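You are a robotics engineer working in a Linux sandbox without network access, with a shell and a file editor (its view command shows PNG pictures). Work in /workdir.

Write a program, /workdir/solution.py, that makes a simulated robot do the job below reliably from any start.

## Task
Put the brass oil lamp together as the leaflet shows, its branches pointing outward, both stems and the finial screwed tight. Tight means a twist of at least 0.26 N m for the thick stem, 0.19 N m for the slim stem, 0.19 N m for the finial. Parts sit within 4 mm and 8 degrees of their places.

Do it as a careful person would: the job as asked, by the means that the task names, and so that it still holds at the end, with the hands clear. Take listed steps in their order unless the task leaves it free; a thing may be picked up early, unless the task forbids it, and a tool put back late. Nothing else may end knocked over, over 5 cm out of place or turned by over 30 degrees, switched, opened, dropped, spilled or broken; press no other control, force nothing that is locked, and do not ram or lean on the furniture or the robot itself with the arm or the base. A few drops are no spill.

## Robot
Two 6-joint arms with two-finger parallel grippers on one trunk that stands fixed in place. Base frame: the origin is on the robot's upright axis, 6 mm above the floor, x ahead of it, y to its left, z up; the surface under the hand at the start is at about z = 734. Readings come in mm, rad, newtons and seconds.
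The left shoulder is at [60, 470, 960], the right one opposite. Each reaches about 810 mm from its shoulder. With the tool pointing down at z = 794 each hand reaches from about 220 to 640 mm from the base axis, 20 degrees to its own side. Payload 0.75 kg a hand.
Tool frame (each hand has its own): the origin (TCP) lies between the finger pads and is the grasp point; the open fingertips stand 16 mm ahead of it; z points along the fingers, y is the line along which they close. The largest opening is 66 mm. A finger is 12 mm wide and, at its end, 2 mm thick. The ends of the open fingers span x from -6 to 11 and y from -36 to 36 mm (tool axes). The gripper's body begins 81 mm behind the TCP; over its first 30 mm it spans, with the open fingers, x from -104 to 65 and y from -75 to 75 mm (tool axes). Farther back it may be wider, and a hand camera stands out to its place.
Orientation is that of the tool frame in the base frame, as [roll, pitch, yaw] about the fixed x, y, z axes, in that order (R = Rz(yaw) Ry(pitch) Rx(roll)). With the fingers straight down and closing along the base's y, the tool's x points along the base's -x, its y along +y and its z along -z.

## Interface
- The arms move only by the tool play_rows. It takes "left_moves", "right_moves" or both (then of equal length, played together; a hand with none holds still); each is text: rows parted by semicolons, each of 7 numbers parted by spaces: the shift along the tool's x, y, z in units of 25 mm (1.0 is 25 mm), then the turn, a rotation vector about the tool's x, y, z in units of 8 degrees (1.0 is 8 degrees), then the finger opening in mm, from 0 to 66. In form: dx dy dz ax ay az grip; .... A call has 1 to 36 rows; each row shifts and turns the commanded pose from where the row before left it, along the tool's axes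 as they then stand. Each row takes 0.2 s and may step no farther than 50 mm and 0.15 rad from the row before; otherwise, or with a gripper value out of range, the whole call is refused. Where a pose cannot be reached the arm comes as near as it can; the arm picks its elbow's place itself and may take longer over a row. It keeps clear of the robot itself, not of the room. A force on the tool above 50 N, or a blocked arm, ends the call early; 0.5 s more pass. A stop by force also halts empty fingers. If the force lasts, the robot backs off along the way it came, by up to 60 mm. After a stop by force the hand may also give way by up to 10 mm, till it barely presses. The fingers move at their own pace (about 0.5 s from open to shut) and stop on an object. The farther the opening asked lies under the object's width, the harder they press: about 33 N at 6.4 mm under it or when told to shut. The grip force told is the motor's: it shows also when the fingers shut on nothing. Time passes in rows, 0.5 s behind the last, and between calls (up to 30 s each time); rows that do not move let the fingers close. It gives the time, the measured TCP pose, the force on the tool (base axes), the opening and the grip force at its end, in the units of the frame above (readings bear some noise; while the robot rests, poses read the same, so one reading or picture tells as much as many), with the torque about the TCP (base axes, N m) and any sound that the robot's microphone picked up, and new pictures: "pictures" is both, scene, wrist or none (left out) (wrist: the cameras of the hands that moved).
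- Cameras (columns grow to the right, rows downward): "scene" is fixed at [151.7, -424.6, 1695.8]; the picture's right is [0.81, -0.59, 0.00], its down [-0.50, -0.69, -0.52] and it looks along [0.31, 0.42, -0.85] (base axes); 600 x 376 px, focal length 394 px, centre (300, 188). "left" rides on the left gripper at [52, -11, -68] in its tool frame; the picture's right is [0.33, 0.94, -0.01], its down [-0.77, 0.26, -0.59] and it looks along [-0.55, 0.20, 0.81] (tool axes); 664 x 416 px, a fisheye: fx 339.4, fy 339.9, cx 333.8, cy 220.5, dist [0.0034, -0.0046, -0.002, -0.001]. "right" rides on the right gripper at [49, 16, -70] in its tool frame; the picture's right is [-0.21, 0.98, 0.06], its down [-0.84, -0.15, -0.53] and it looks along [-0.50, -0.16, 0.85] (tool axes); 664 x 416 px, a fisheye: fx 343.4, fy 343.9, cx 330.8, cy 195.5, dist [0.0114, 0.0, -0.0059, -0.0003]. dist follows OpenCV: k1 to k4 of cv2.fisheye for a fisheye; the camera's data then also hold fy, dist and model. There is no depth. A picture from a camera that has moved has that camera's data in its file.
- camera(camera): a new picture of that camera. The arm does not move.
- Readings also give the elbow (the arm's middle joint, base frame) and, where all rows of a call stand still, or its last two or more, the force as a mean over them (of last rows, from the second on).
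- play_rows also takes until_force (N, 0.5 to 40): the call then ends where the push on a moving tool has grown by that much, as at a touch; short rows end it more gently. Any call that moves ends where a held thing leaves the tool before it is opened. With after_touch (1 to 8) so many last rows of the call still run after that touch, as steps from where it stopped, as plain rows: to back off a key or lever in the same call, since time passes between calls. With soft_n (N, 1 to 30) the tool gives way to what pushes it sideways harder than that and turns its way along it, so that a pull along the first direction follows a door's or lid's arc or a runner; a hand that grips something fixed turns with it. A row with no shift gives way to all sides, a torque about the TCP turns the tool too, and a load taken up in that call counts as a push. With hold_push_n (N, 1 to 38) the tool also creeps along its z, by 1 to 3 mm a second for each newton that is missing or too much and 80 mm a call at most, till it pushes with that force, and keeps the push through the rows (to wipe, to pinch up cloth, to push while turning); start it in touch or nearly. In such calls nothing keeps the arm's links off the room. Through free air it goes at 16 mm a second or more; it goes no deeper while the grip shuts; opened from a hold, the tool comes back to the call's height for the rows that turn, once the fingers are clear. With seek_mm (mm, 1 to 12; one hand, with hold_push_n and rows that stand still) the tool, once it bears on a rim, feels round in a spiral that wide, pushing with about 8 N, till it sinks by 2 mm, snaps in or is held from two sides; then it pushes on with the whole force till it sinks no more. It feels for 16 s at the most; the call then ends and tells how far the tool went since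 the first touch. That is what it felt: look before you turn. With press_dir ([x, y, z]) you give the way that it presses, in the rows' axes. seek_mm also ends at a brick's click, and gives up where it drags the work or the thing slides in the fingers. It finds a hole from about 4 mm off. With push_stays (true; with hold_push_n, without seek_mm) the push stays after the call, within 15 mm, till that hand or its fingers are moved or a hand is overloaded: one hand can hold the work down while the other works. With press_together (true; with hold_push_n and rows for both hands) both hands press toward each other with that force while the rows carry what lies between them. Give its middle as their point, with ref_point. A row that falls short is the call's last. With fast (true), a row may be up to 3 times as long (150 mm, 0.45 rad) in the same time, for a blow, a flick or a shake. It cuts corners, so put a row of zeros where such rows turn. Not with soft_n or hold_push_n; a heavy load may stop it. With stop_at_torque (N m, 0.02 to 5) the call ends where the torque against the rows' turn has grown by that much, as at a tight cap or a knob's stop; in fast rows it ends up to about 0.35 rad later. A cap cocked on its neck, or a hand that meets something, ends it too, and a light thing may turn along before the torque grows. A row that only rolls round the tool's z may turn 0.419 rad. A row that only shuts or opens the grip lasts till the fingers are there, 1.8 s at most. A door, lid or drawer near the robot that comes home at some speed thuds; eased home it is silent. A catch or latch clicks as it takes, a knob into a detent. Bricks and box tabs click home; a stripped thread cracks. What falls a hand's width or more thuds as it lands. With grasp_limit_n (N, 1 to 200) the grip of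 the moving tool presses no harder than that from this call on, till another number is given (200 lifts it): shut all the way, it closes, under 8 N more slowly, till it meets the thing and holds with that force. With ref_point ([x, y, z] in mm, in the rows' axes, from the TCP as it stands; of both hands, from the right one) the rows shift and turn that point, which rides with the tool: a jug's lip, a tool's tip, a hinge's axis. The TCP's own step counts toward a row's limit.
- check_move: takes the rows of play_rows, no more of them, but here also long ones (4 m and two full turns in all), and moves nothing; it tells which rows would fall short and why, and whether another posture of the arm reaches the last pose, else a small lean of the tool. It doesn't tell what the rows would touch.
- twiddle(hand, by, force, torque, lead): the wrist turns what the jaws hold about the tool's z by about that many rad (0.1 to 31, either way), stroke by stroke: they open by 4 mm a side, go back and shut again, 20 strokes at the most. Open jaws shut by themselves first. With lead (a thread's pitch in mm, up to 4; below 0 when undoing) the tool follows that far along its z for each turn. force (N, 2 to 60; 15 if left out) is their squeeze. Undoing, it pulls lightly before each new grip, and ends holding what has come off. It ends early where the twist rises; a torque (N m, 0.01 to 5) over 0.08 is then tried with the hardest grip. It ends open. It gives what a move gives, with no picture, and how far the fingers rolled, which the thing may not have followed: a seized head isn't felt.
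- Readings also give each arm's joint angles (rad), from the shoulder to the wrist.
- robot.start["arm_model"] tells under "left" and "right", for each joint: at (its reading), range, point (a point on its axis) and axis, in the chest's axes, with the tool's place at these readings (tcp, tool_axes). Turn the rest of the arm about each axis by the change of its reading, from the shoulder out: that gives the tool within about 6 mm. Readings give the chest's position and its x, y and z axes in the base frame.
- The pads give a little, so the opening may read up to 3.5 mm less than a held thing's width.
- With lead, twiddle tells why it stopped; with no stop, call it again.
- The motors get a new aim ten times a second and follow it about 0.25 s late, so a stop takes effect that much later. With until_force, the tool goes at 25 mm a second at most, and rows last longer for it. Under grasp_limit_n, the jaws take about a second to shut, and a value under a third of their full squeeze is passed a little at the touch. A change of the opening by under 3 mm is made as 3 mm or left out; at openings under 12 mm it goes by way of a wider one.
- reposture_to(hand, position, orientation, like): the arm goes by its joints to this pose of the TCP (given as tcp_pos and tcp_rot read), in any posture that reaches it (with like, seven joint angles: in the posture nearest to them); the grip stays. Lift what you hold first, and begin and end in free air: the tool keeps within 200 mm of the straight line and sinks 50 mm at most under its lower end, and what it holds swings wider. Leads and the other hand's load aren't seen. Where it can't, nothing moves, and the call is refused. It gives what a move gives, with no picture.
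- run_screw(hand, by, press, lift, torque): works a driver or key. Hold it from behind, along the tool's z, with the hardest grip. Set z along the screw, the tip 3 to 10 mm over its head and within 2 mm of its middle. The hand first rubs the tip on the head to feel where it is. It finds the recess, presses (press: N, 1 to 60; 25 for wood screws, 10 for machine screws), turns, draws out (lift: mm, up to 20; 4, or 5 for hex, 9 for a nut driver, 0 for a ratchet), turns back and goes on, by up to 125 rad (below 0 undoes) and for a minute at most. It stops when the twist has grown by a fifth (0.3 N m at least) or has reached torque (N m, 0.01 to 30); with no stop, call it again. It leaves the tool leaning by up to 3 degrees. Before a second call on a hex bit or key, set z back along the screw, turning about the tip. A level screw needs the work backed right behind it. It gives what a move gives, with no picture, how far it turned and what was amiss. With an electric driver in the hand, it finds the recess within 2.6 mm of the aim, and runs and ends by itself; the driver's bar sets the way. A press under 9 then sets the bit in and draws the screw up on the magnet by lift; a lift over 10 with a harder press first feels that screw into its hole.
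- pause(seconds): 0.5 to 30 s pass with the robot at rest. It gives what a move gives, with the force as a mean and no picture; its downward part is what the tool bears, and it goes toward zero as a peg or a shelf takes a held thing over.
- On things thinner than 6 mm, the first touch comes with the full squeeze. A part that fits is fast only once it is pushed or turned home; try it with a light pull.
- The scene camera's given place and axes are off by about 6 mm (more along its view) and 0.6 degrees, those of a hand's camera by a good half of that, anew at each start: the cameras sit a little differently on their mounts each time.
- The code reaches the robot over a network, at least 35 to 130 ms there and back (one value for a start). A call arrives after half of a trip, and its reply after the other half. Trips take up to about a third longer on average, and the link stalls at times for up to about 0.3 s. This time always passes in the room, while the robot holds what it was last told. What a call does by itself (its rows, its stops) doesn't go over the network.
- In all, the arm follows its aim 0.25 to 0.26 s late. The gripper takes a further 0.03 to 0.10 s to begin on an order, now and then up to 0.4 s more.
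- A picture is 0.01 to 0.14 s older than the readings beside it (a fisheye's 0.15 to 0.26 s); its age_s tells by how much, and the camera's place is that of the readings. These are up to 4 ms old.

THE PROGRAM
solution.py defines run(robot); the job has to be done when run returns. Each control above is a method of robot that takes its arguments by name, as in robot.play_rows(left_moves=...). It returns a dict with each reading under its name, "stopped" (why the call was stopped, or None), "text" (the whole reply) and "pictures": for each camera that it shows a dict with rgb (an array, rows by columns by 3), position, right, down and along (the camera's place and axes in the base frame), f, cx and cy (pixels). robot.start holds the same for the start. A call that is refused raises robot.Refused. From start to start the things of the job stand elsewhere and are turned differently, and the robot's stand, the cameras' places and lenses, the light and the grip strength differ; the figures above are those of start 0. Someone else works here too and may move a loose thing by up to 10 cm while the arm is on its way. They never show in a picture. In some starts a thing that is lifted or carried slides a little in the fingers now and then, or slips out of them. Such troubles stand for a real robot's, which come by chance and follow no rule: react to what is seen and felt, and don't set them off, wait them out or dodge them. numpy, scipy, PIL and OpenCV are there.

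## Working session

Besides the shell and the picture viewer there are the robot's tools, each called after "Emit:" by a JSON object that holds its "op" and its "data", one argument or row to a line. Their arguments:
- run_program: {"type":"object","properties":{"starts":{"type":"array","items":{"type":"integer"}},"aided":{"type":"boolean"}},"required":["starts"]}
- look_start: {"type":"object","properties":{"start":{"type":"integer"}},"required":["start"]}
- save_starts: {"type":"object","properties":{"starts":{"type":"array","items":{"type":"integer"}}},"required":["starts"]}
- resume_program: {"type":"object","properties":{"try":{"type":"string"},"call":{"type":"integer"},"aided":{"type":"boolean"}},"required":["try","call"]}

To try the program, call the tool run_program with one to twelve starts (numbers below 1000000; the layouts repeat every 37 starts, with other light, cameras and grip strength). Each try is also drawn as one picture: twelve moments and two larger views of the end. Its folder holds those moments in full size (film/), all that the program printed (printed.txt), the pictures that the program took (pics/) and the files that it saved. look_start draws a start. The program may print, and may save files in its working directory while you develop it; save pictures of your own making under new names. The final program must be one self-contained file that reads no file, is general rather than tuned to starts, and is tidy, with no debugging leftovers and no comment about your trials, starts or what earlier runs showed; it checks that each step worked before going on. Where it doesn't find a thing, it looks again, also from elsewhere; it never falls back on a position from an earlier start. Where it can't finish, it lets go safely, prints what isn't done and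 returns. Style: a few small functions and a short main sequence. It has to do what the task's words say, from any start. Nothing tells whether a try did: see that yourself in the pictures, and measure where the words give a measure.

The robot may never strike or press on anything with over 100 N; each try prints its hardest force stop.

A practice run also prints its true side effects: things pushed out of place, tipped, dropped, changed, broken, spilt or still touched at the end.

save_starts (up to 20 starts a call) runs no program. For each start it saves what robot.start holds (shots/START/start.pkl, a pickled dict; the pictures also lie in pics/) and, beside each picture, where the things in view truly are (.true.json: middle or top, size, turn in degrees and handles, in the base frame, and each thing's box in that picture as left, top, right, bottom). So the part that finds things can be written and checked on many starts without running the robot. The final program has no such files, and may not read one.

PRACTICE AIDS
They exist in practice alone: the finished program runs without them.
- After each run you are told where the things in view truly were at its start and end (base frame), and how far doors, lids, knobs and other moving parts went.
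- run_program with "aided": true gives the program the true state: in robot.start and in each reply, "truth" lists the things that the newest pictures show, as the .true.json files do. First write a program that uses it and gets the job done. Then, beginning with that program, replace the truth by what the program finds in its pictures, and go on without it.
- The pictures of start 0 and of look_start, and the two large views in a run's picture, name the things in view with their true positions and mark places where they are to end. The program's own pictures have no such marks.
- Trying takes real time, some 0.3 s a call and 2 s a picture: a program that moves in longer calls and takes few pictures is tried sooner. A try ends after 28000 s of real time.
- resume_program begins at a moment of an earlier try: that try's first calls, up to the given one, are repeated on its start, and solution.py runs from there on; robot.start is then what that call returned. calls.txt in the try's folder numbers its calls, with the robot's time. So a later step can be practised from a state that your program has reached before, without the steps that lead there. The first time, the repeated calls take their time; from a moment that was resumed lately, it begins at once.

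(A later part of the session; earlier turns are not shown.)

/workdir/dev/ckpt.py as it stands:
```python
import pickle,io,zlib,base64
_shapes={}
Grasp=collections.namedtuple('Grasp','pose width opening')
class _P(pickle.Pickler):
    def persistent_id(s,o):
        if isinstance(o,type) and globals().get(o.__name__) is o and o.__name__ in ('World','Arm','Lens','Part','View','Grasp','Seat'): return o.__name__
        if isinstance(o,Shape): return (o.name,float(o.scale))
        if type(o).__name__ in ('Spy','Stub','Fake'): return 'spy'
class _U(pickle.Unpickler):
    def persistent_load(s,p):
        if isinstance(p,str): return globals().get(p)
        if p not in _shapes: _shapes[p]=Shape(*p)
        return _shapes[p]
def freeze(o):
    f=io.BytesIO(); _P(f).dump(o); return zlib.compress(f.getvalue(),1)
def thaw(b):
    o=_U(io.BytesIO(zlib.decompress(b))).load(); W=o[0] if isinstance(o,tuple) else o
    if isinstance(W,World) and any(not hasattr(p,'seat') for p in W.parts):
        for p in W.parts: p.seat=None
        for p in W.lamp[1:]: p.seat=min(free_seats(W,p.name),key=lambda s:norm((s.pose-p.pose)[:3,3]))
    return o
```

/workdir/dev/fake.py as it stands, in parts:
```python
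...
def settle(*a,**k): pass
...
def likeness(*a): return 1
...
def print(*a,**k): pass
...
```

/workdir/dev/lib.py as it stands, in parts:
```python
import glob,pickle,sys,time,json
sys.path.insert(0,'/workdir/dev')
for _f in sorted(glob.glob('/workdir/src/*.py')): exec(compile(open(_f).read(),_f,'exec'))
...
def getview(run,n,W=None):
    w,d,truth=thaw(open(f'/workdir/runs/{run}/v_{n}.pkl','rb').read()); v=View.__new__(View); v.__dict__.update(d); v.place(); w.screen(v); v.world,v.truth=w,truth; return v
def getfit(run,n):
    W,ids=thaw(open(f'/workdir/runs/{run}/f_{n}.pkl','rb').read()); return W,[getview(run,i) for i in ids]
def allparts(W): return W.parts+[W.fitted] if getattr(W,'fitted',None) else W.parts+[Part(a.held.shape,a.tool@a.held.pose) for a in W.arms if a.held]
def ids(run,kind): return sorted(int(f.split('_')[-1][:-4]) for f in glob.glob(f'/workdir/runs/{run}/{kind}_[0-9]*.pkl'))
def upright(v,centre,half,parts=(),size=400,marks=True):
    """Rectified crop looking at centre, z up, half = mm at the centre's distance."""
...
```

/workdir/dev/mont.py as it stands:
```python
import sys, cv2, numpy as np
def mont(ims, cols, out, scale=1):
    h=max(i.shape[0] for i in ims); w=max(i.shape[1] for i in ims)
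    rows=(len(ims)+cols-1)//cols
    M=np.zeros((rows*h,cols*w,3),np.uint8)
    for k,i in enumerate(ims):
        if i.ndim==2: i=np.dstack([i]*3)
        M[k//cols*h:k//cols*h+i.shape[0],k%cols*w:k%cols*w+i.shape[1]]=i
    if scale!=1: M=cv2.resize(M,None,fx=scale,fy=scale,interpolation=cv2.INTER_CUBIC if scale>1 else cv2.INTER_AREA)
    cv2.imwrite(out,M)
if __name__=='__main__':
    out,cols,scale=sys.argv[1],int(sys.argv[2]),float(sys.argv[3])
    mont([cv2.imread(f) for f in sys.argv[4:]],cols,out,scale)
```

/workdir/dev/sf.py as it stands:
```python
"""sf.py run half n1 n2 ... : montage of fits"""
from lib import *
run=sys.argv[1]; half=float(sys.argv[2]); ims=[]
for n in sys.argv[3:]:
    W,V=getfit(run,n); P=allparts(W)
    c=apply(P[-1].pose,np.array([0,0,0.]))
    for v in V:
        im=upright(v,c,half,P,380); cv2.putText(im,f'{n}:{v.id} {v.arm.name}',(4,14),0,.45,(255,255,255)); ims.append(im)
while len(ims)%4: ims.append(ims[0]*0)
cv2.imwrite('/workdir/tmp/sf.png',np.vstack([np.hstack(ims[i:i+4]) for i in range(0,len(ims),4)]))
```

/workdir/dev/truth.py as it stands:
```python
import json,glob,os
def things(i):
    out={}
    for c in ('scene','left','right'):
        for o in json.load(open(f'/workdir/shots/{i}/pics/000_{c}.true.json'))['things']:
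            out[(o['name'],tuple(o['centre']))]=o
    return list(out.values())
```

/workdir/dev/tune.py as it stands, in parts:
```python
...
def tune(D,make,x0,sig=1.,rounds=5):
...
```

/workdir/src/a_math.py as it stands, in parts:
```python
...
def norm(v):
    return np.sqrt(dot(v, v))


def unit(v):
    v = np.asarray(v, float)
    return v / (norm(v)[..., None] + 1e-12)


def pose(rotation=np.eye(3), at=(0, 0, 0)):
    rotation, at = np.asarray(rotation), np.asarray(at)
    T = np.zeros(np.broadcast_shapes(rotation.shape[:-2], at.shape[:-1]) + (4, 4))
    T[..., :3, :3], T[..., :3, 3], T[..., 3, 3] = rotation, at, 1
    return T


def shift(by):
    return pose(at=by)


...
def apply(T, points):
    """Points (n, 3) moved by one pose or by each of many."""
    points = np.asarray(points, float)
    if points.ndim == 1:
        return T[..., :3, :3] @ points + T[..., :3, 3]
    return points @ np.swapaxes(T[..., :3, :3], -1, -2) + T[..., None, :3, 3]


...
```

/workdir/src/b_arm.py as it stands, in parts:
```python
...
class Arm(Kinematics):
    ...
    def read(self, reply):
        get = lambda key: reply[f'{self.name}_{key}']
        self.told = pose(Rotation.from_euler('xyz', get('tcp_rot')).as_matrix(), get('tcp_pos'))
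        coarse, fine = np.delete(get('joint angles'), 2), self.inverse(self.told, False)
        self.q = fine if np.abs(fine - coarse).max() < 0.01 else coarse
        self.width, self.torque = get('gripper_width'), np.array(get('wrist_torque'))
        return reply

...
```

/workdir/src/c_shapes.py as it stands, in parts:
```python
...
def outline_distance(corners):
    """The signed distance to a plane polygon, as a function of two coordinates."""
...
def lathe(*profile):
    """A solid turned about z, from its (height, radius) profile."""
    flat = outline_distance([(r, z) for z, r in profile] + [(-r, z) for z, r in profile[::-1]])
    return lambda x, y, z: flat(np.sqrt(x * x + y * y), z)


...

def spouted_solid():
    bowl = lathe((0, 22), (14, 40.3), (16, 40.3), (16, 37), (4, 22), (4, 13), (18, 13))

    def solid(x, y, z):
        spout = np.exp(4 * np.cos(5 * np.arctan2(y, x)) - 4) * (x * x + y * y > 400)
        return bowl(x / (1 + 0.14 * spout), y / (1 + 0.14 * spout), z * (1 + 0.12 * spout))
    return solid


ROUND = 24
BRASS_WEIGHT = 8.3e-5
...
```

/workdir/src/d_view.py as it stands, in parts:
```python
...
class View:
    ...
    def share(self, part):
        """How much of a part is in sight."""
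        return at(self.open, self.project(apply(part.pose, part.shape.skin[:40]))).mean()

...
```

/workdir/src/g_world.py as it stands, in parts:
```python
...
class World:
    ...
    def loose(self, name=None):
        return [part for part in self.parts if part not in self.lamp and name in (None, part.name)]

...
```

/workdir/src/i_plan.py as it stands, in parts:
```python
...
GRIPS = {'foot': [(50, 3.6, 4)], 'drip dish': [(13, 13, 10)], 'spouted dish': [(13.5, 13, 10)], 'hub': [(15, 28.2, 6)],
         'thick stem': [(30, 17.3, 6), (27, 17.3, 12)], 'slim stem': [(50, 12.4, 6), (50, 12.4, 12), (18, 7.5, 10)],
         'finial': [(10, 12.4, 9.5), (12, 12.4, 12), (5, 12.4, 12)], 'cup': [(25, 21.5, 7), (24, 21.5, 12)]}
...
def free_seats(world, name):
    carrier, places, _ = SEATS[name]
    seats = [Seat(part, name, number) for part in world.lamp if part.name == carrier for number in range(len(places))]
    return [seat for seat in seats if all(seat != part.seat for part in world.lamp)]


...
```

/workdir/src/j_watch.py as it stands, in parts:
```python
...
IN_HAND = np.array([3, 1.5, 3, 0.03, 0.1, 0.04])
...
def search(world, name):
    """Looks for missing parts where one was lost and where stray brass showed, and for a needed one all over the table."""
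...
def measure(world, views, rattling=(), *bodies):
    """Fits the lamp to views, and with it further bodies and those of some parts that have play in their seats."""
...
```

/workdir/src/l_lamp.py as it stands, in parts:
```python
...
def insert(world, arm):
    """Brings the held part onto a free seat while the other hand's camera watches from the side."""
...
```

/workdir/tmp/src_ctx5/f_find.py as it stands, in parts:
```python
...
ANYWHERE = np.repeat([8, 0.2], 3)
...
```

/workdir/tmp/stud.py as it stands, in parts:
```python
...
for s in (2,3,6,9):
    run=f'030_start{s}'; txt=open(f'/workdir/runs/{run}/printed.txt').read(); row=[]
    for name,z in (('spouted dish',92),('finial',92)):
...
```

View /workdir/tmp/sf.png

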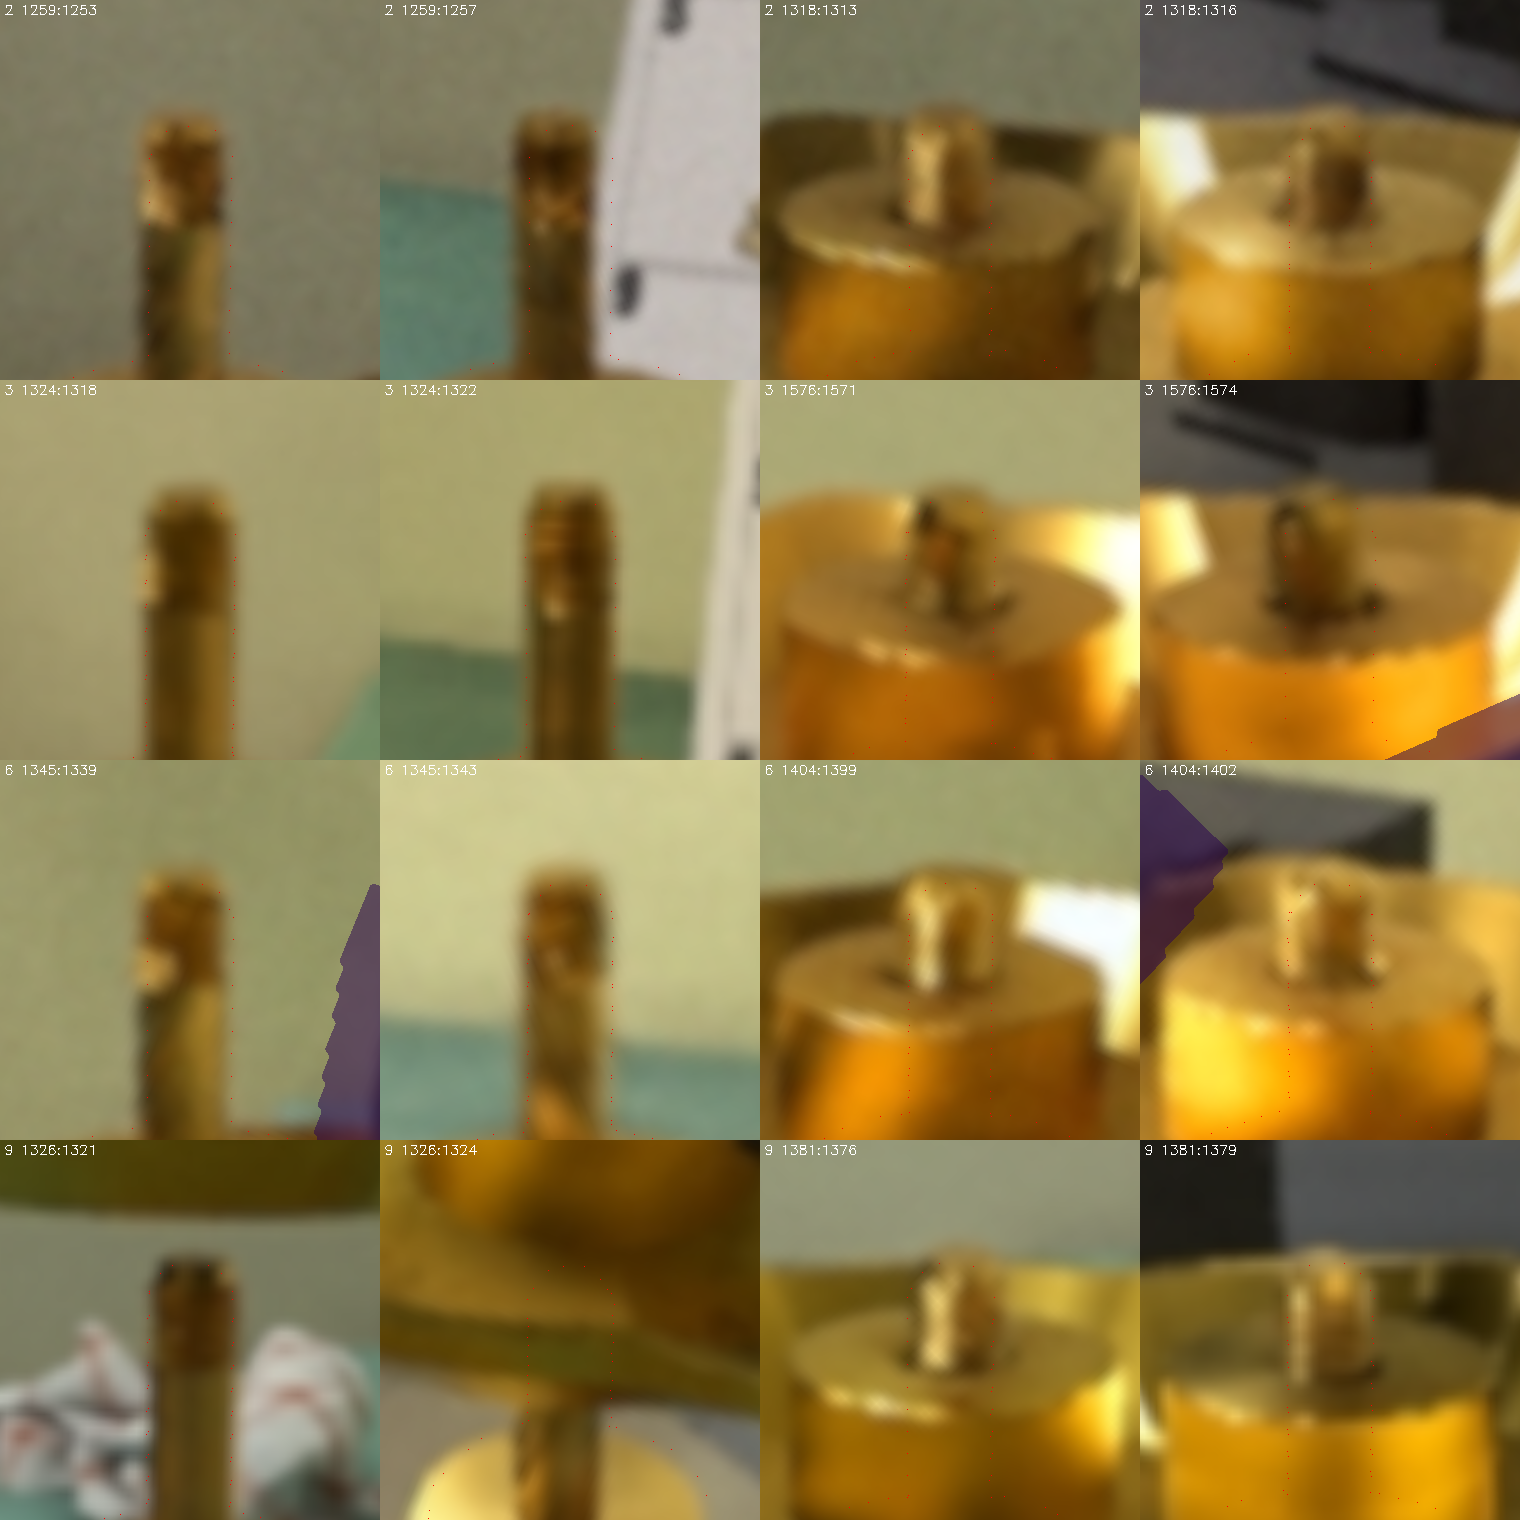

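```bash
cd /workdir/dev && sed -n '1655,1666p;1686,1694p;1730,1745p' ../runs/030_start6/calls.txt | cut -c1-200; cat > ../tmp/a.py <<'E'
import sys; sys.path.insert(0,'/workdir/dev')
from lib import *
import re
run='030_start6'; W,V=getfit(run,1737); c=apply(W.lamp[4].pose,100*Z); ims=[]
for n in [1735,1737]+[i for i in ids(run,'v') if i>1738][:6]:
    v=getview(run,n); im=upright(v,c,60,[],380,False); cv2.putText(im,f'{n} w={v.width}',(4,14),0,.45,(255,255,255)); ims.append(im)
for s in (2,3,6,9):
    run=f'030_start{s}'; W=thaw(open(f'/workdir/runs/{run}/c_90.pkl','rb').read()); 
    for name in ('finial','slim stem'):
        f=W.loose(name)[0]; best=[]
        txt=open(f'/workdir/runs/{run}/printed.txt').read(); n0=int(re.search(r'== (\d+) '+name,txt).group(1))
        for n in [f's{k}' for k in range(1,15)]+[i for i in ids(run,'v') if n0<i<n0+12]:
            v=getview(run,n); d=f.pose[:3,3]-v.eye
            best.append((unit(d)@f.pose[:3,2]/norm(d)*v.share(f),v))
        v=max(best,key=lambda b:b[0])[1]; im=upright(v,f.pose[:3,3],22,[],380,False); cv2.putText(im,f'{s} {name}',(4,14),0,.45,(255,255,255)); ims.append(im)
cv2.imwrite('/workdir/tmp/sf.png',np.vstack([np.hstack(ims[i:i+4]) for i in range(0,len(ims),4)]))
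E
python3 ../tmp/a.py
```

```text
1655 2811.4 s play_rows
1656 2812.3 s play_rows
1657 2813.1 s play_rows
1658 2813.9 s play_rows
1659 2814.9 s play_rows
1660 2815.9 s pause
1661 2816.0 s camera
1662 2817.2 s pause
1663 2817.2 s camera
1664 2819.0 s play_rows
1665 2820.2 s play_rows
1666 2821.3 s play_rows
1686 2844.4 s play_rows
1687 2845.4 s play_rows
1688 2846.4 s pause
1689 2846.5 s camera
1690 2847.6 s pause
1691 2847.7 s camera
1692 2850.1 s play_rows
1693 2851.5 s play_rows
1694 2852.6 s play_rows
1730 2894.8 s play_rows
1731 2895.6 s play_rows
1732 2896.4 s play_rows
1733 2897.4 s play_rows
1734 2898.4 s pause
1735 2898.5 s camera
1736 2899.6 s pause
1737 2899.7 s camera
1738 2901.8 s play_rows
1739 2902.8 s play_rows
1740 2903.9 s play_rows
1741 2905.2 s play_rows
1742 2910.4 s play_rows
1743 2915.2 s play_rows
1744 2916.3 s pause
1745 2916.4 s camera
```

View /workdir/tmp/sf.png

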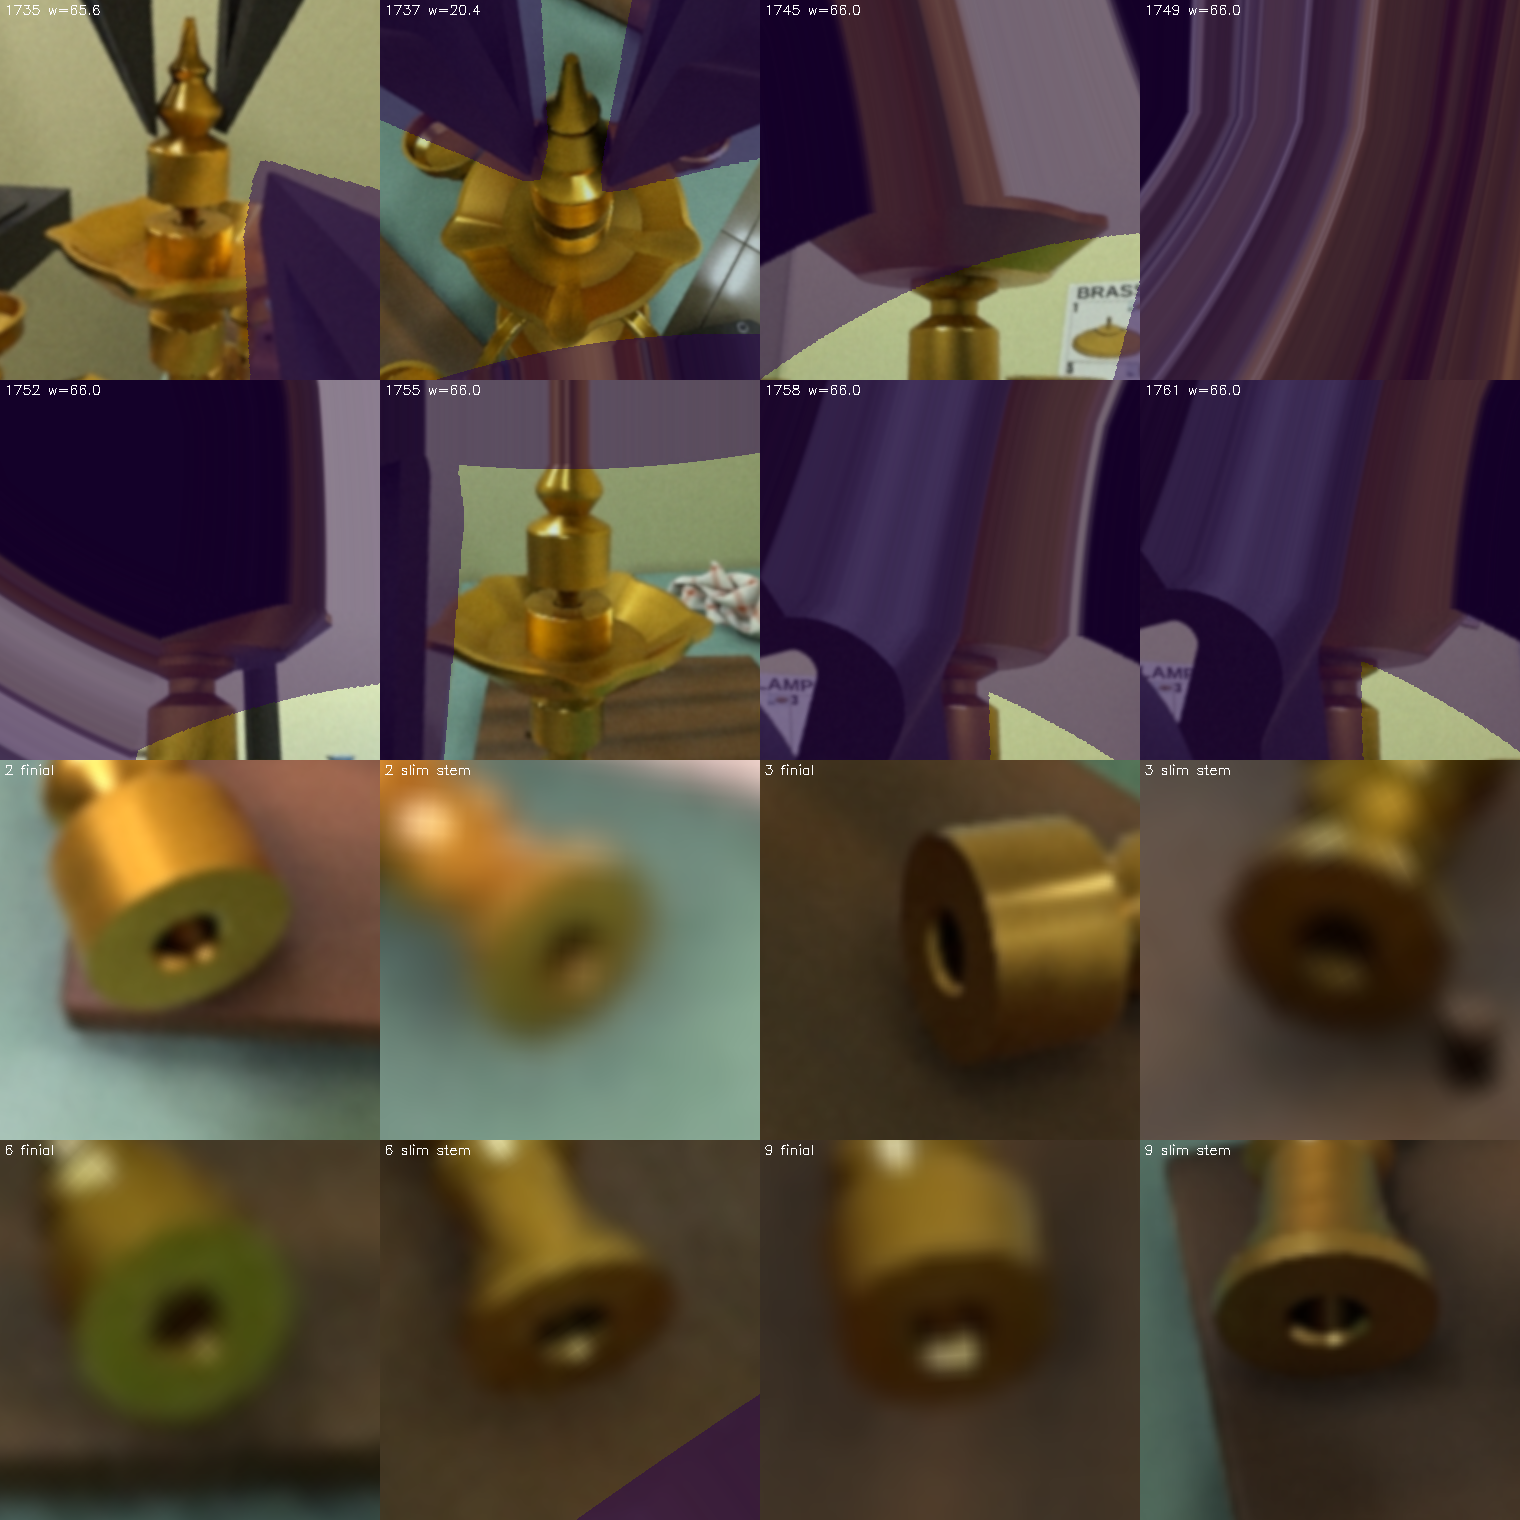

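```bash
cd /workdir/dev && sed -n '/== .* spouted/,/== .* finial/p' ../runs/030_start3/printed.txt | sed 's/  */ /g' | cut -c1-160 | head -24; python3 sf.py 030_start3 60 1324 1335 1519 1621 1611
```

```text
== 1293 spouted dish t=2268 real=2534
1299 confirm <spouted dish [564.4 248.4 763.2] tilt 0.0> 0.86 0.64
1302 confirm <spouted dish [564.3 248.6 763. ] tilt 0.0> 0.9 0.71
1310 creep 0.1,0.4,4.8 0.1,0.1,-0.3
1311 seize left <spouted dish [564.3 248.6 763. ] tilt 0.0> width 27.0 27.3 tool z [ 0. 0. -1.] at [-1. 2. 24.]
1324 in hand [-0.72 -0.58 -1.67 -0.02 -0. 0.02] off [-5.22 1.31 44.25 -0. 0.01] like 0.69 0.95 lamp [369.14 77.71 742.7 ]
1329 creep 1.2,0.3,3.9 1.1,0.7,1.3
1331 sunk [ 0.85 0.75 27.48] lean 1
1335 in hand [-0.5 0.2 0.29 0.01 0. 0.01] off [ 0.97 -0.05 27.12 -0. -0.01] like 0.44 0.90 lamp [369.31 77.21 742.77]
1345 in hand [-0.01 -0.34 -0.7 -0.01 -0. -0.01] off [-0.22 -1.71 44.98 -0.01 0. ] like 0.70 0.95 lamp [369.65 77.49 743.09]
1351 creep 0.1,1.0,1.3 0.0,0.1,1.0
1354 sunk [-0.05 0.3 27.21] lean 1
1358 in hand [-0.17 0.59 0.58 0. 0.04 0.01] off [ 1.34 0.2 26.41 -0.05 -0. ] like 0.69 0.92 lamp [369.95 75.81 743.37]
1368 in hand [ 0.19 -0.23 -0.46 0.02 -0.01 -0. ] off [-2.25 -2.63 44.13 0.02 -0.02] like 0.59 0.92 lamp [369.58 77.29 743.18]
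1373 creep -0.7,0.2,2.5 -0.2,-0.3,1.1
1375 sunk [-0.23 -0.16 27.29] lean 2
1379 in hand [-0.33 0.21 0.73 0.01 -0. 0.01] off [ 1.62 0.94 26.8 -0. -0. ] like 0.61 0.89 lamp [369.77 77.2 742.95]
1390 in hand [ 0.57 -0.21 -0.37 -0.02 -0.02 -0.01] off [-0.91 -0.89 48.91 0.01 0.03] like 0.78 0.96 lamp [369.49 77.79 742.88]
1395 creep 0.6,-0.2,2.9 0.5,0.0,0.9
1397 sunk [ 0.59 0.33 27.11] lean 1
1401 in hand [ 0.29 0.02 0.41 0. -0. -0. ] off [ 2.54 0.3 26.92 0. 0.01] like 0.93 0.93 lamp [369.84 76.46 742.66]
spouted dish: the spouted dish does not go onto its seat; trying again
 at 1402 ['mount', 'insert']
== 1402 spouted dish t=2422 real=2762
```

View /workdir/tmp/sf.png

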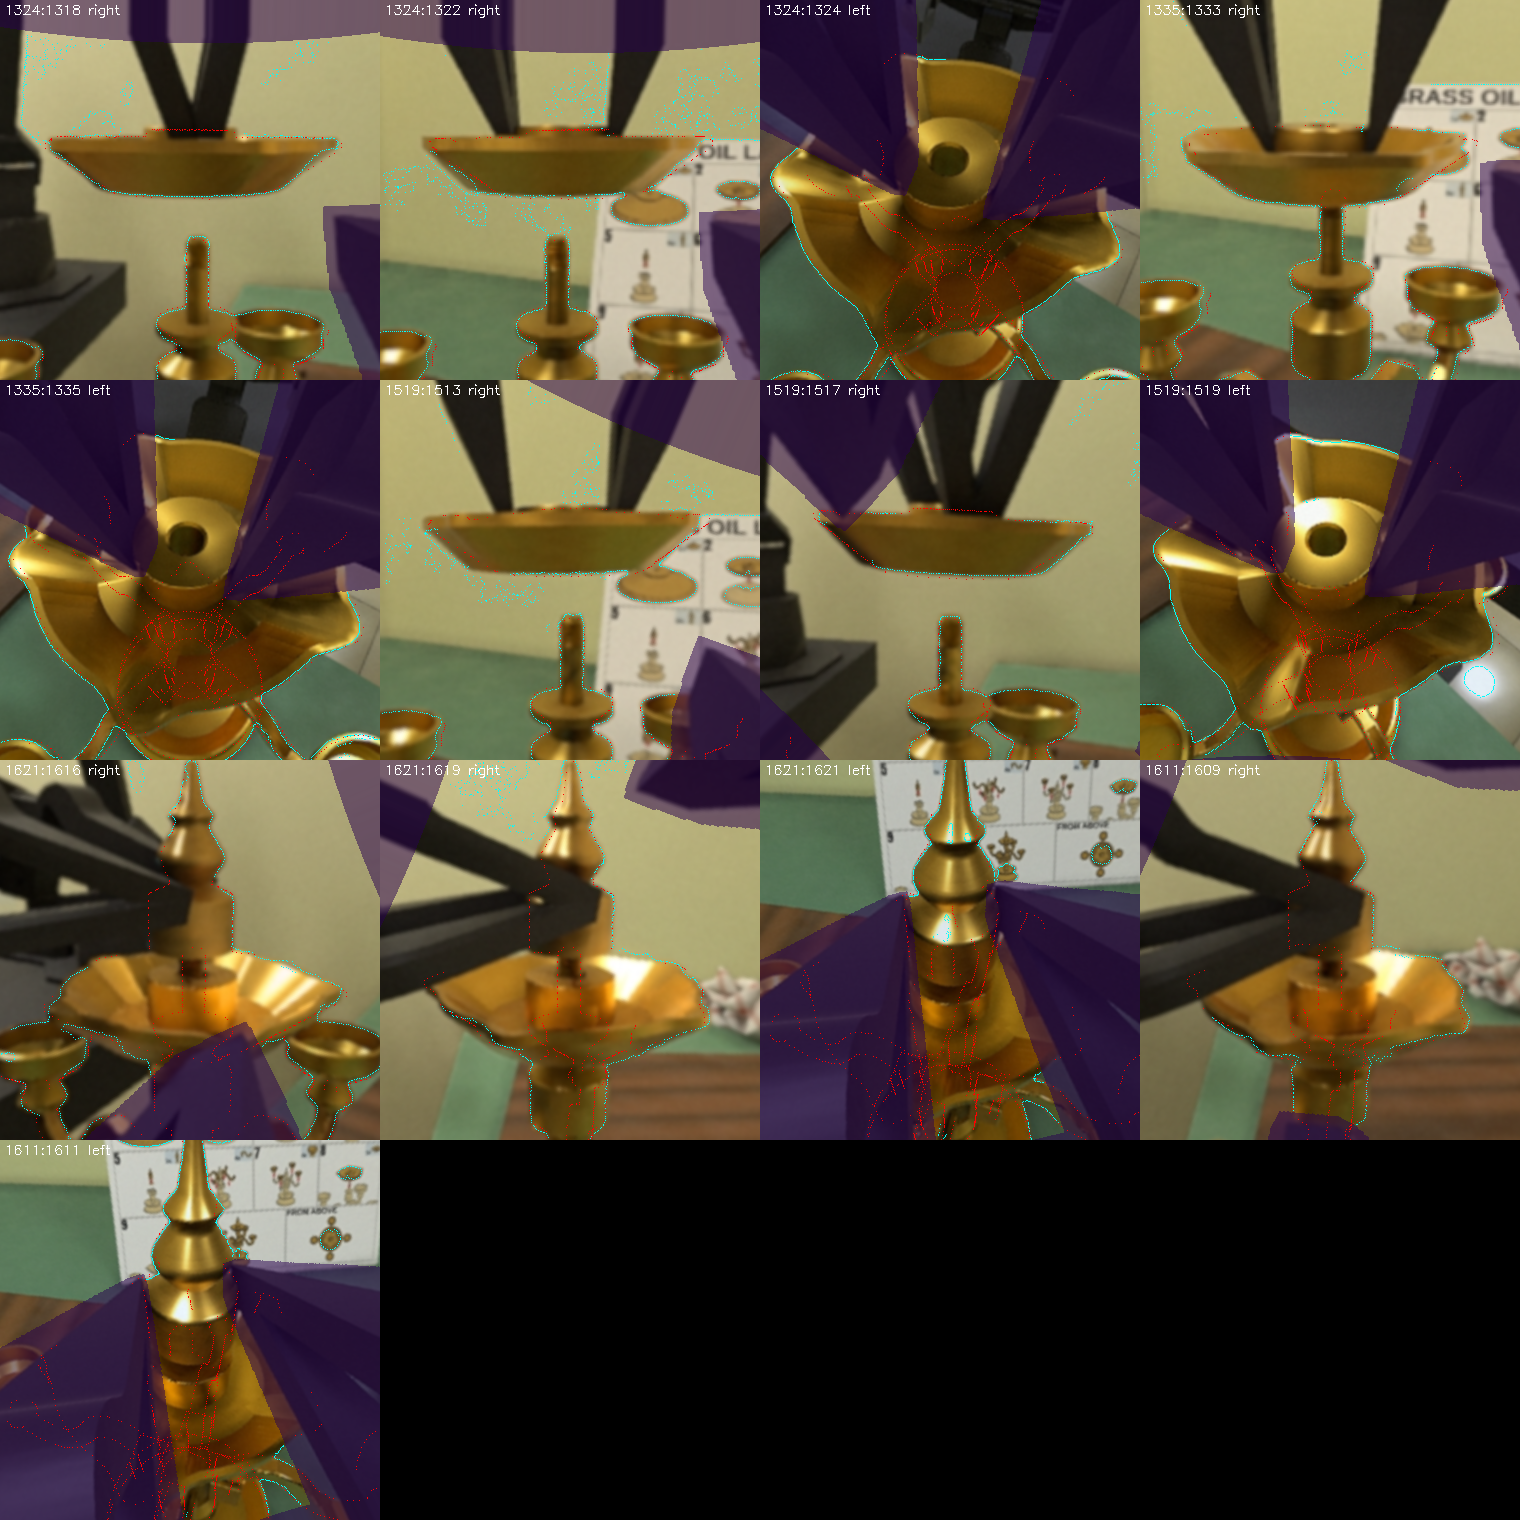

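```bash
cd /workdir/dev
cat tune.py; cat > ../tmp/a.py <<'E'
import sys; sys.path.insert(0,'/workdir/dev')
from lib import *
ims=[]
for run,ns in (('030_start3',(1324,1519)),('030_start2',(1259,)),('030_start6',(1345,))):
    for n in ns:
        W,V=getfit(run,n); p=W.fitted
        for v in V[:2]: ims.append(upright(v,p.middle,52,[],500,False)[125:375])
for run,n in (('030_start3',1299),('030_start3',1302),('030_start3',1296),('030_start3',1547)):
    v=getview(run,n); p=[p for p in v.world.parts if p.name=='spouted dish'][0]; im=upright(v,p.middle,52,[p],500,False); ims.append(im)
a=np.vstack([np.hstack(ims[i:i+4]) for i in (0,4,8)])
cv2.imwrite('/workdir/tmp/sf.png',a)
E
python3 ../tmp/a.py
```

```text
import sys; sys.path.insert(0,'dev')
from lib import *
def pairs(runs,name,far=260):
    out=[]
    for run in runs:
        for n in ids(run,'v'):
            v=getview(run,n)
            out+=[(p,v) for p in allparts(v.world) if p.name==name and v.share(p)>.8 and norm(v.eye-p.middle)<far]
            v.rgb=v.table=v.wood=v.brass=v.marks=v.world=None
    return out
def tune(D,make,x0,sig=1.,rounds=5):
    x0=np.array(x0,float); x=x0.copy(); sig=np.broadcast_to(sig,len(x)); sp=np.repeat([1,.02],3)
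    def setx(x):
        f=make(x)
        for p,v in D: p.shape.solid=f
    P0=[p.pose for p,v in D]
    for rnd in range(rounds):
        setx(x); rows=[]
        for (p,v),T in zip(D,P0):
            p.pose=T; settle([([p],p.pose@shift(p.shape.middle),sp)],[v],blurs=(1.8,1.2,.7,.5))
            m=rim_misses(p,rim_near(p,[v],400),.7 if rnd<2 else .45); m=m[m[:,8]>0]
            if len(m)>60: rows.append((p,m,apply(inv(p.pose),m[:,4:7]+m[:,1:4])))
        J=[]; G0=[p.shape.distance(w) for p,m,w in rows]
        for d in np.eye(len(x))*.3: setx(x+d); J.append([(p.shape.distance(w)-g0)/.3 for (p,m,w),g0 in zip(rows,G0)])
        setx(x); H=np.diag(sig**-2.); b=(x-x0)/sig**2
        for k,(p,m,w) in enumerate(rows):
            Jk=np.c_[levers(p.pose@shift(p.shape.middle),m),np.array([j[k] for j in J]).T]; Hk=(Jk.T*m[:,8])@Jk; bk=(Jk.T*m[:,8])@m[:,7]
            G=Hk[6:,:6]@inv(Hk[:6,:6]+np.diag(sp**-2.)); H+=Hk[6:,6:]-G@Hk[:6,6:]; b+=bk[6:]-G@bk[:6]
        x=x-np.linalg.solve(H,b); g=np.concatenate([r[1][:,7] for r in rows])
    print(len(rows),len(g),'%.2f %.2f'%(g.mean(),g.std()),x.round(1).tolist()); setx(x)
def lat(x): return lathe(*np.reshape(x,(-1,2)))
```

View /workdir/tmp/sf.png

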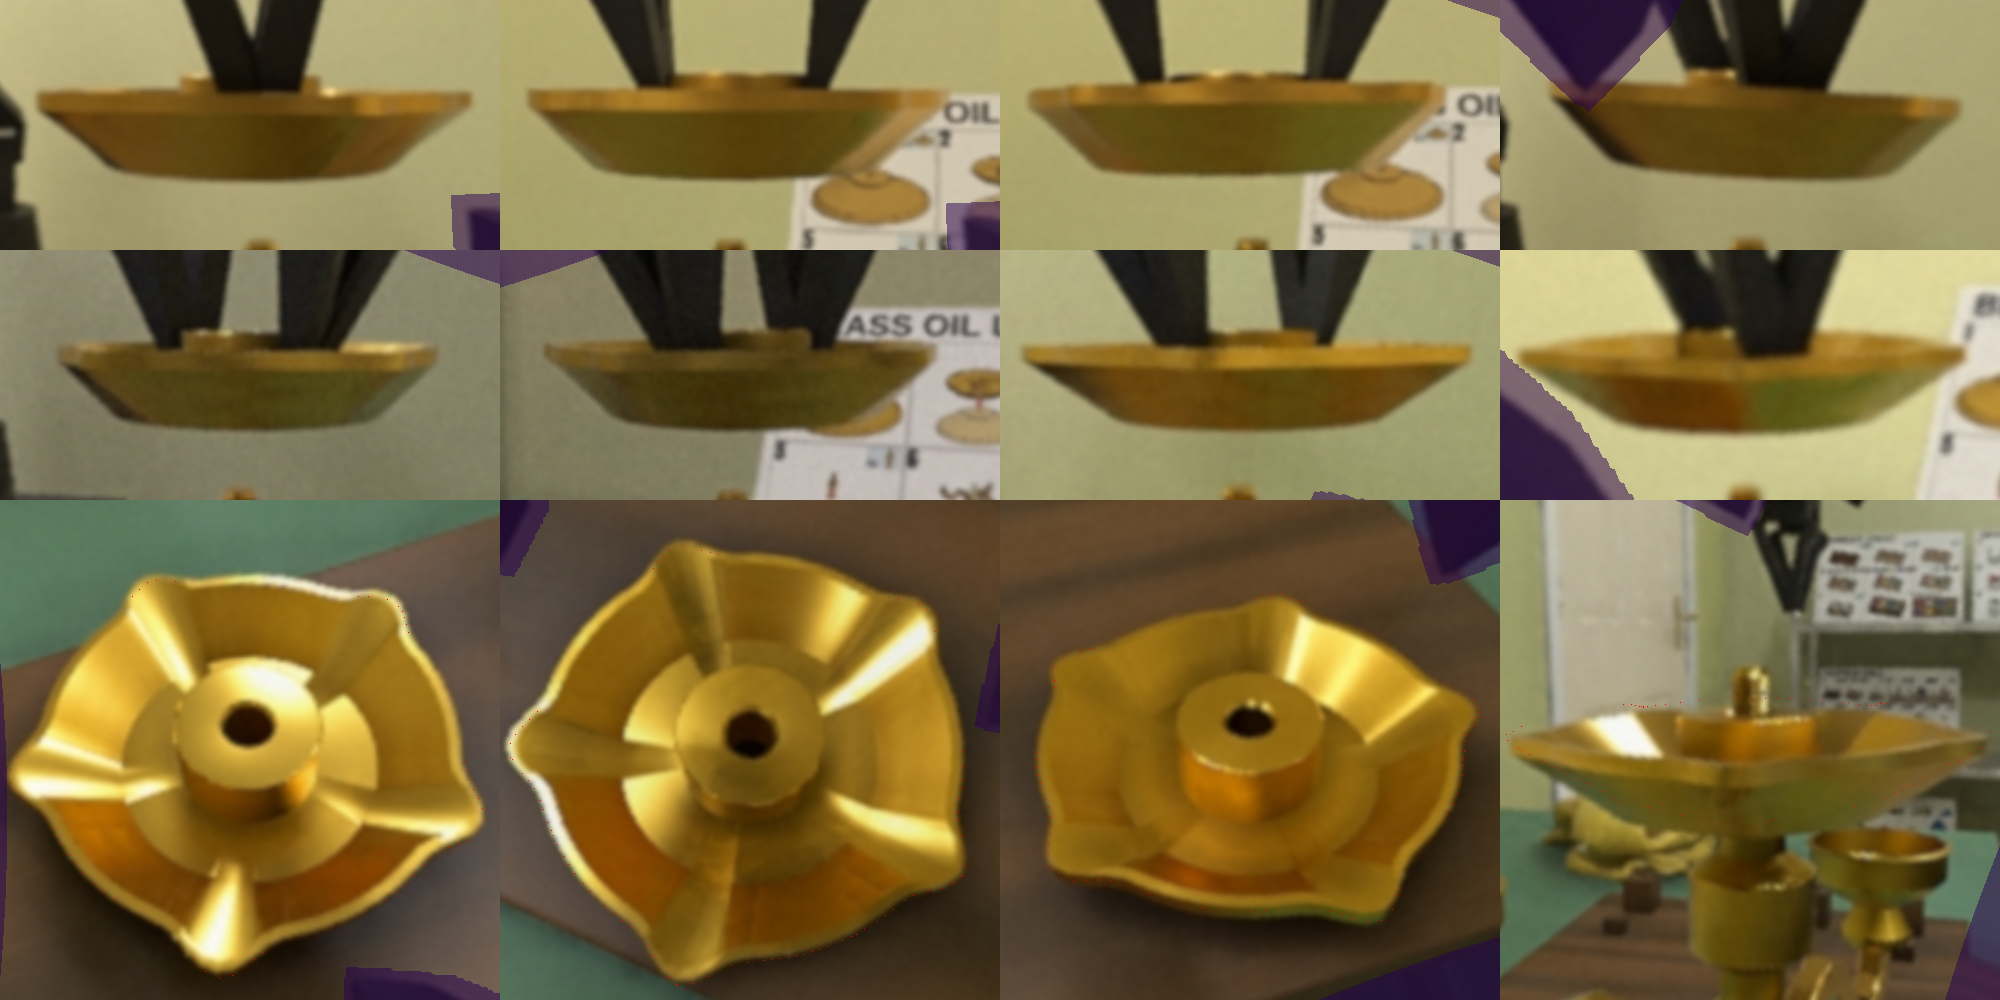

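```bash
cd /workdir/dev && cat > ../tmp/a.py <<'E'
import sys; sys.path.insert(0,'/workdir/dev')
from tune import *
import re
D=[]
for run in ['029_start5','030_start2','030_start3','030_start6','030_start9']:
    txt=open(f'/workdir/runs/{run}/printed.txt').read(); n0=int(re.search(r'== (\d+) spouted',txt).group(1)); n1=int(re.search(r'== (\d+) finial',txt).group(1))
    for n in ids(run,'v'):
        if n0<n<n1+90:
            v=getview(run,n)
            D+=[(p,v) for p in allparts(v.world) if p.name=='spouted dish' and v.share(p)>.6 and norm(v.eye-p.middle)<260]
            v.rgb=v.table=v.wood=v.brass=v.marks=v.world=None
print(len(D))
def make(x):
    r0,z1,r1,z2,r2,A,k,h0,zb=x
    flat=outline_distance([(r0,0),(r1,z1),(r2,z2),(r2-3,z2),(r0,3),(13,3),(13,zb),(-13,zb),(-13,0)])
    def solid(x,y,z):
        r=np.hypot(x,y); spout=A*np.exp(k*(np.cos(5*np.arctan2(y,x))-1))
        return flat(r-spout*np.clip((r-h0)/(r1+spout-h0),0,1),z)
    return solid
x=[27,11.5,40,14.5,40,6,4,27,18]
for p,v in D: p.shape.solid=make(x)
for p,v in D: settle([([p],p.pose@shift(p.shape.middle),np.array([1.5,1.5,1.5,.02,.02,.1]))],[v])
tune(D,make,x,[2,1,1,1,1,1,1,4,.5],6)
E
python3 ../tmp/a.py
```

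```text
Traceback (most recent call last):
  File "/workdir/dev/../tmp/a.py", line 6, in <module>
    txt=open(f'/workdir/runs/{run}/printed.txt').read(); n0=int(re.search(r'== (\d+) spouted',txt).group(1)); n1=int(re.search(r'== (\d+) finial',txt).group(1))
                                                                                                                     ^^^^^^^^^^^^^^^^^^^^^^^^^^^^^^^^^^^^^^^
AttributeError: 'NoneType' object has no attribute 'group'
```

```bash
cd /workdir/dev && sed -i "s/n1=int(re.search(r'== (\\\\d+) finial',txt).group(1))/n1=int(re.search(r'== (\\\\d+) finial',txt+'== 9999 finial').group(1))/" ../tmp/a.py && python3 ../tmp/a.py
```

```text
129
115 17659 0.01 0.33 [26.7, 11.9, 39.7, 14.7, 39.8, 5.7, 3.3, 31.3, 17.3]
```

```bash
cd /workdir/dev && cat > ../tmp/e.py <<'E'
import sys; sys.path.insert(0,'/workdir/dev'); from ed import *
cut('c_shapes','def spouted_solid','ROUND = 24','''def spouted_solid():
    bowl = lathe((0, 26.7), (11.9, 39.7), (14.7, 39.8), (14.7, 37), (4, 26), (4, 13), (17.7, 13))

    def solid(x, y, z):
        radius, spout = np.hypot(x, y), 5.7 * np.exp(3.3 * (np.cos(5 * np.arctan2(y, x)) - 1))
        return bowl(radius - spout * np.clip((radius - 31) / (8.7 + spout), 0, 1), 0, z)
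    return solid


''')
E
python3 ../tmp/e.py; cat > ../tmp/a.py <<'E'
import sys; sys.path.insert(0,'/workdir/dev')
from lib import *
import re
for run in ['029_start5','030_start2','030_start3','030_start6','030_start9']:
    txt=open(f'/workdir/runs/{run}/printed.txt').read(); n0=int(re.search(r'== (\d+) spouted',txt).group(1)); print(run)
    for n in [n for n in ids(run,'f') if n>n0][:32]:
        W,V=getfit(run,n); p=W.fitted
        if p:
            seat=free_seats(W,p.name)[0]; arm=[a for a in W.arms if a.held][0]; old=(p.pose-seat.pose)[:3,3]
            if old[2]>seat.depth+6: continue
            for _ in range(2): measure(W,V,[],([p],arm.tool,IN_HAND))
        else:
            p=W.lamp[-1]; seat=p.seat; old=(p.pose-seat.pose)[:3,3]; measure(W,V,[],([p],p.pose,ANYWHERE/2))
        print(n,'held' if W.fitted else 'insp',p.name,old,(p.pose-seat.pose)[:3,3],round(likeness(p,V,W.parts),2), round(W.scale,3))
E
python3 ../tmp/a.py
```

```text
029_start5
1444 held spouted dish [ 0.47  0.15 -2.15] [0.45 0.37 0.22] 0.88 1.057
030_start2
1276 held spouted dish [-0.45  1.62 -0.69] [-0.71  1.5   0.13] 0.84 0.969
1287 insp spouted dish [-0.66  0.22 -1.09] [-0.75  1.17  0.15] 0.77 0.969
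1330 held finial [-0.09  0.19  6.31] [-0.53  0.78  5.91] 0.88 0.969
1353 held finial [-1.3  -0.83  6.2 ] [-2.24  0.7   5.56] 0.77 0.969
1364 insp finial [0.08 0.7  5.49] [0.09 0.58 5.51] 0.95 0.969
1515 insp finial [-0.5   0.43 -0.06] [-0.6   0.24 -0.2 ] 0.73 0.969
030_start3
1335 held spouted dish [ 0.03  1.02 27.12] [ 0.6   1.16 28.19] 0.52 1.051
1358 held spouted dish [-0.11  1.46 26.4 ] [ 0.18  1.71 28.24] 0.59 1.051
1379 held spouted dish [-0.95  1.74 26.79] [-0.71  2.08 28.18] 0.82 1.051
1401 held spouted dish [-0.25  2.69 26.9 ] [-0.04  2.85 28.47] 0.94 1.051
1462 held spouted dish [-0.38  0.94 27.71] [ 0.    1.52 28.99] 0.71 1.051
1485 held spouted dish [-0.81  1.13 26.73] [-0.61  1.89 28.44] 0.88 1.051
1508 held spouted dish [-0.48 -0.79 25.88] [-0.19 -0.42 27.23] 0.52 1.051
1537 held spouted dish [ 0.14 -0.21 -1.87] [ 0.35  0.19 -0.31] 0.87 1.051
1547 insp spouted dish [ 1.32  0.31 -1.13] [ 0.79  0.29 -0.08] 0.86 1.051
1589 held finial [ 1.56 -2.34  7.84] [ 1.52 -2.24  7.78] 0.88 1.051
1611 held finial [-0.47 -3.05  8.93] [-0.73 -3.46  8.84] 0.85 1.051
1621 held finial [ 0.02 -2.51  8.47] [-0.02 -2.61  8.46] 0.84 1.051
030_start6
1364 held spouted dish [ 0.14 -0.89 -1.54] [-0.07 -0.64 -0.24] 0.83 1.002
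1374 insp spouted dish [ 0.12  0.47 -1.02] [-0.37  0.58  0.2 ] 0.8 1.002
1416 held finial [-0.78 -0.15  8.32] [-1.15  2.28  7.71] 0.3 1.002
1439 held finial [0.42 0.75 8.47] [0.39 0.17 7.87] 0.85 1.002
1462 held finial [-0.79  1.44  7.75] [-1.86  0.98  7.76] 0.37 1.002
1484 held finial [-0.18  1.27  8.13] [-0.4  -0.1   7.95] 0.87 1.002
1538 held finial [-0.25 -0.05  9.49] [-0.35  0.27  9.33] 0.91 1.002
1561 held finial [-0.76 -0.18  9.17] [-1.08 -0.17  9.07] 0.85 1.002
1584 held finial [0.13 0.27 8.8 ] [0.41 0.16 8.56] 0.92 1.002
1607 held finial [-1.01 -0.08  9.36] [-0.98  0.28  9.11] 0.79 1.002
1663 held finial [-1.35  0.39 11.17] [-1.31  0.28 11.91] 0.9 1.002
1673 held finial [0.07 0.05 9.39] [-0.12  0.1   8.51] 0.93 1.002
1691 held finial [ 0.23 -0.48  7.92] [ 0.11 -1.33  7.54] 0.9 1.002
1713 held finial [-1.3  -0.12  8.65] [-1.52 -0.39  8.09] 0.93 1.002
1737 held finial [-0.31 -0.88  9.02] [-0.44 -0.51  8.57] 0.92 1.002
030_start9
1341 held spouted dish [-0.68  0.62 -1.16] [-0.04  0.58  0.4 ] 0.82 1.01
1352 insp spouted dish [ 0.65 -0.03 -1.21] [-0.24  0.4  -0.27] 0.96 1.01
1394 held finial [-0.62  0.   10.11] [-0.54  0.11 11.14] 0.64 1.01
1416 held finial [ 0.65 -1.14 10.38] [ 0.47 -1.16 10.34] 0.93 1.01
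1439 held finial [ 0.42  1.59 11.45] [-0.89  2.84 12.88] 0.75 1.01
1463 held finial [ 0.48 -1.02  8.96] [ 0.39 -0.68  8.86] 0.9 1.01
1515 held finial [-0.65 -0.54  8.55] [-1.16 -0.2   7.86] 0.94 1.01
1539 held finial [0.92 0.12 7.97] [1.22 1.55 6.92] 0.73 1.01
1562 held finial [-0.63  2.11  9.71] [-1.44  2.69  8.94] 0.95 1.01
1584 held finial [-1.03  1.11  9.92] [-0.81  2.2   8.84] 0.6 1.01
1641 held finial [ 1.28 -1.13  9.  ] [ 1.44 -0.91 10.25] 0.49 1.01
1664 held finial [ 1.18 -1.39  8.63] [ 1.31 -1.17  8.32] 0.0 1.01
1687 held finial [ 1.01 -0.88  8.46] [ 1.73 -0.2   9.25] 0.82 1.01
1712 held finial [ 0.52 -1.2   8.4 ] [ 0.17 -0.19  9.06] 0.0 1.01
1771 held finial [ 0.85 -1.22  9.11] [ 1.33 -1.4   9.79] 0.79 1.01
1796 held finial [ 0.62 -0.89  8.2 ] [0.79 0.75 7.99] 0.0 1.01
```

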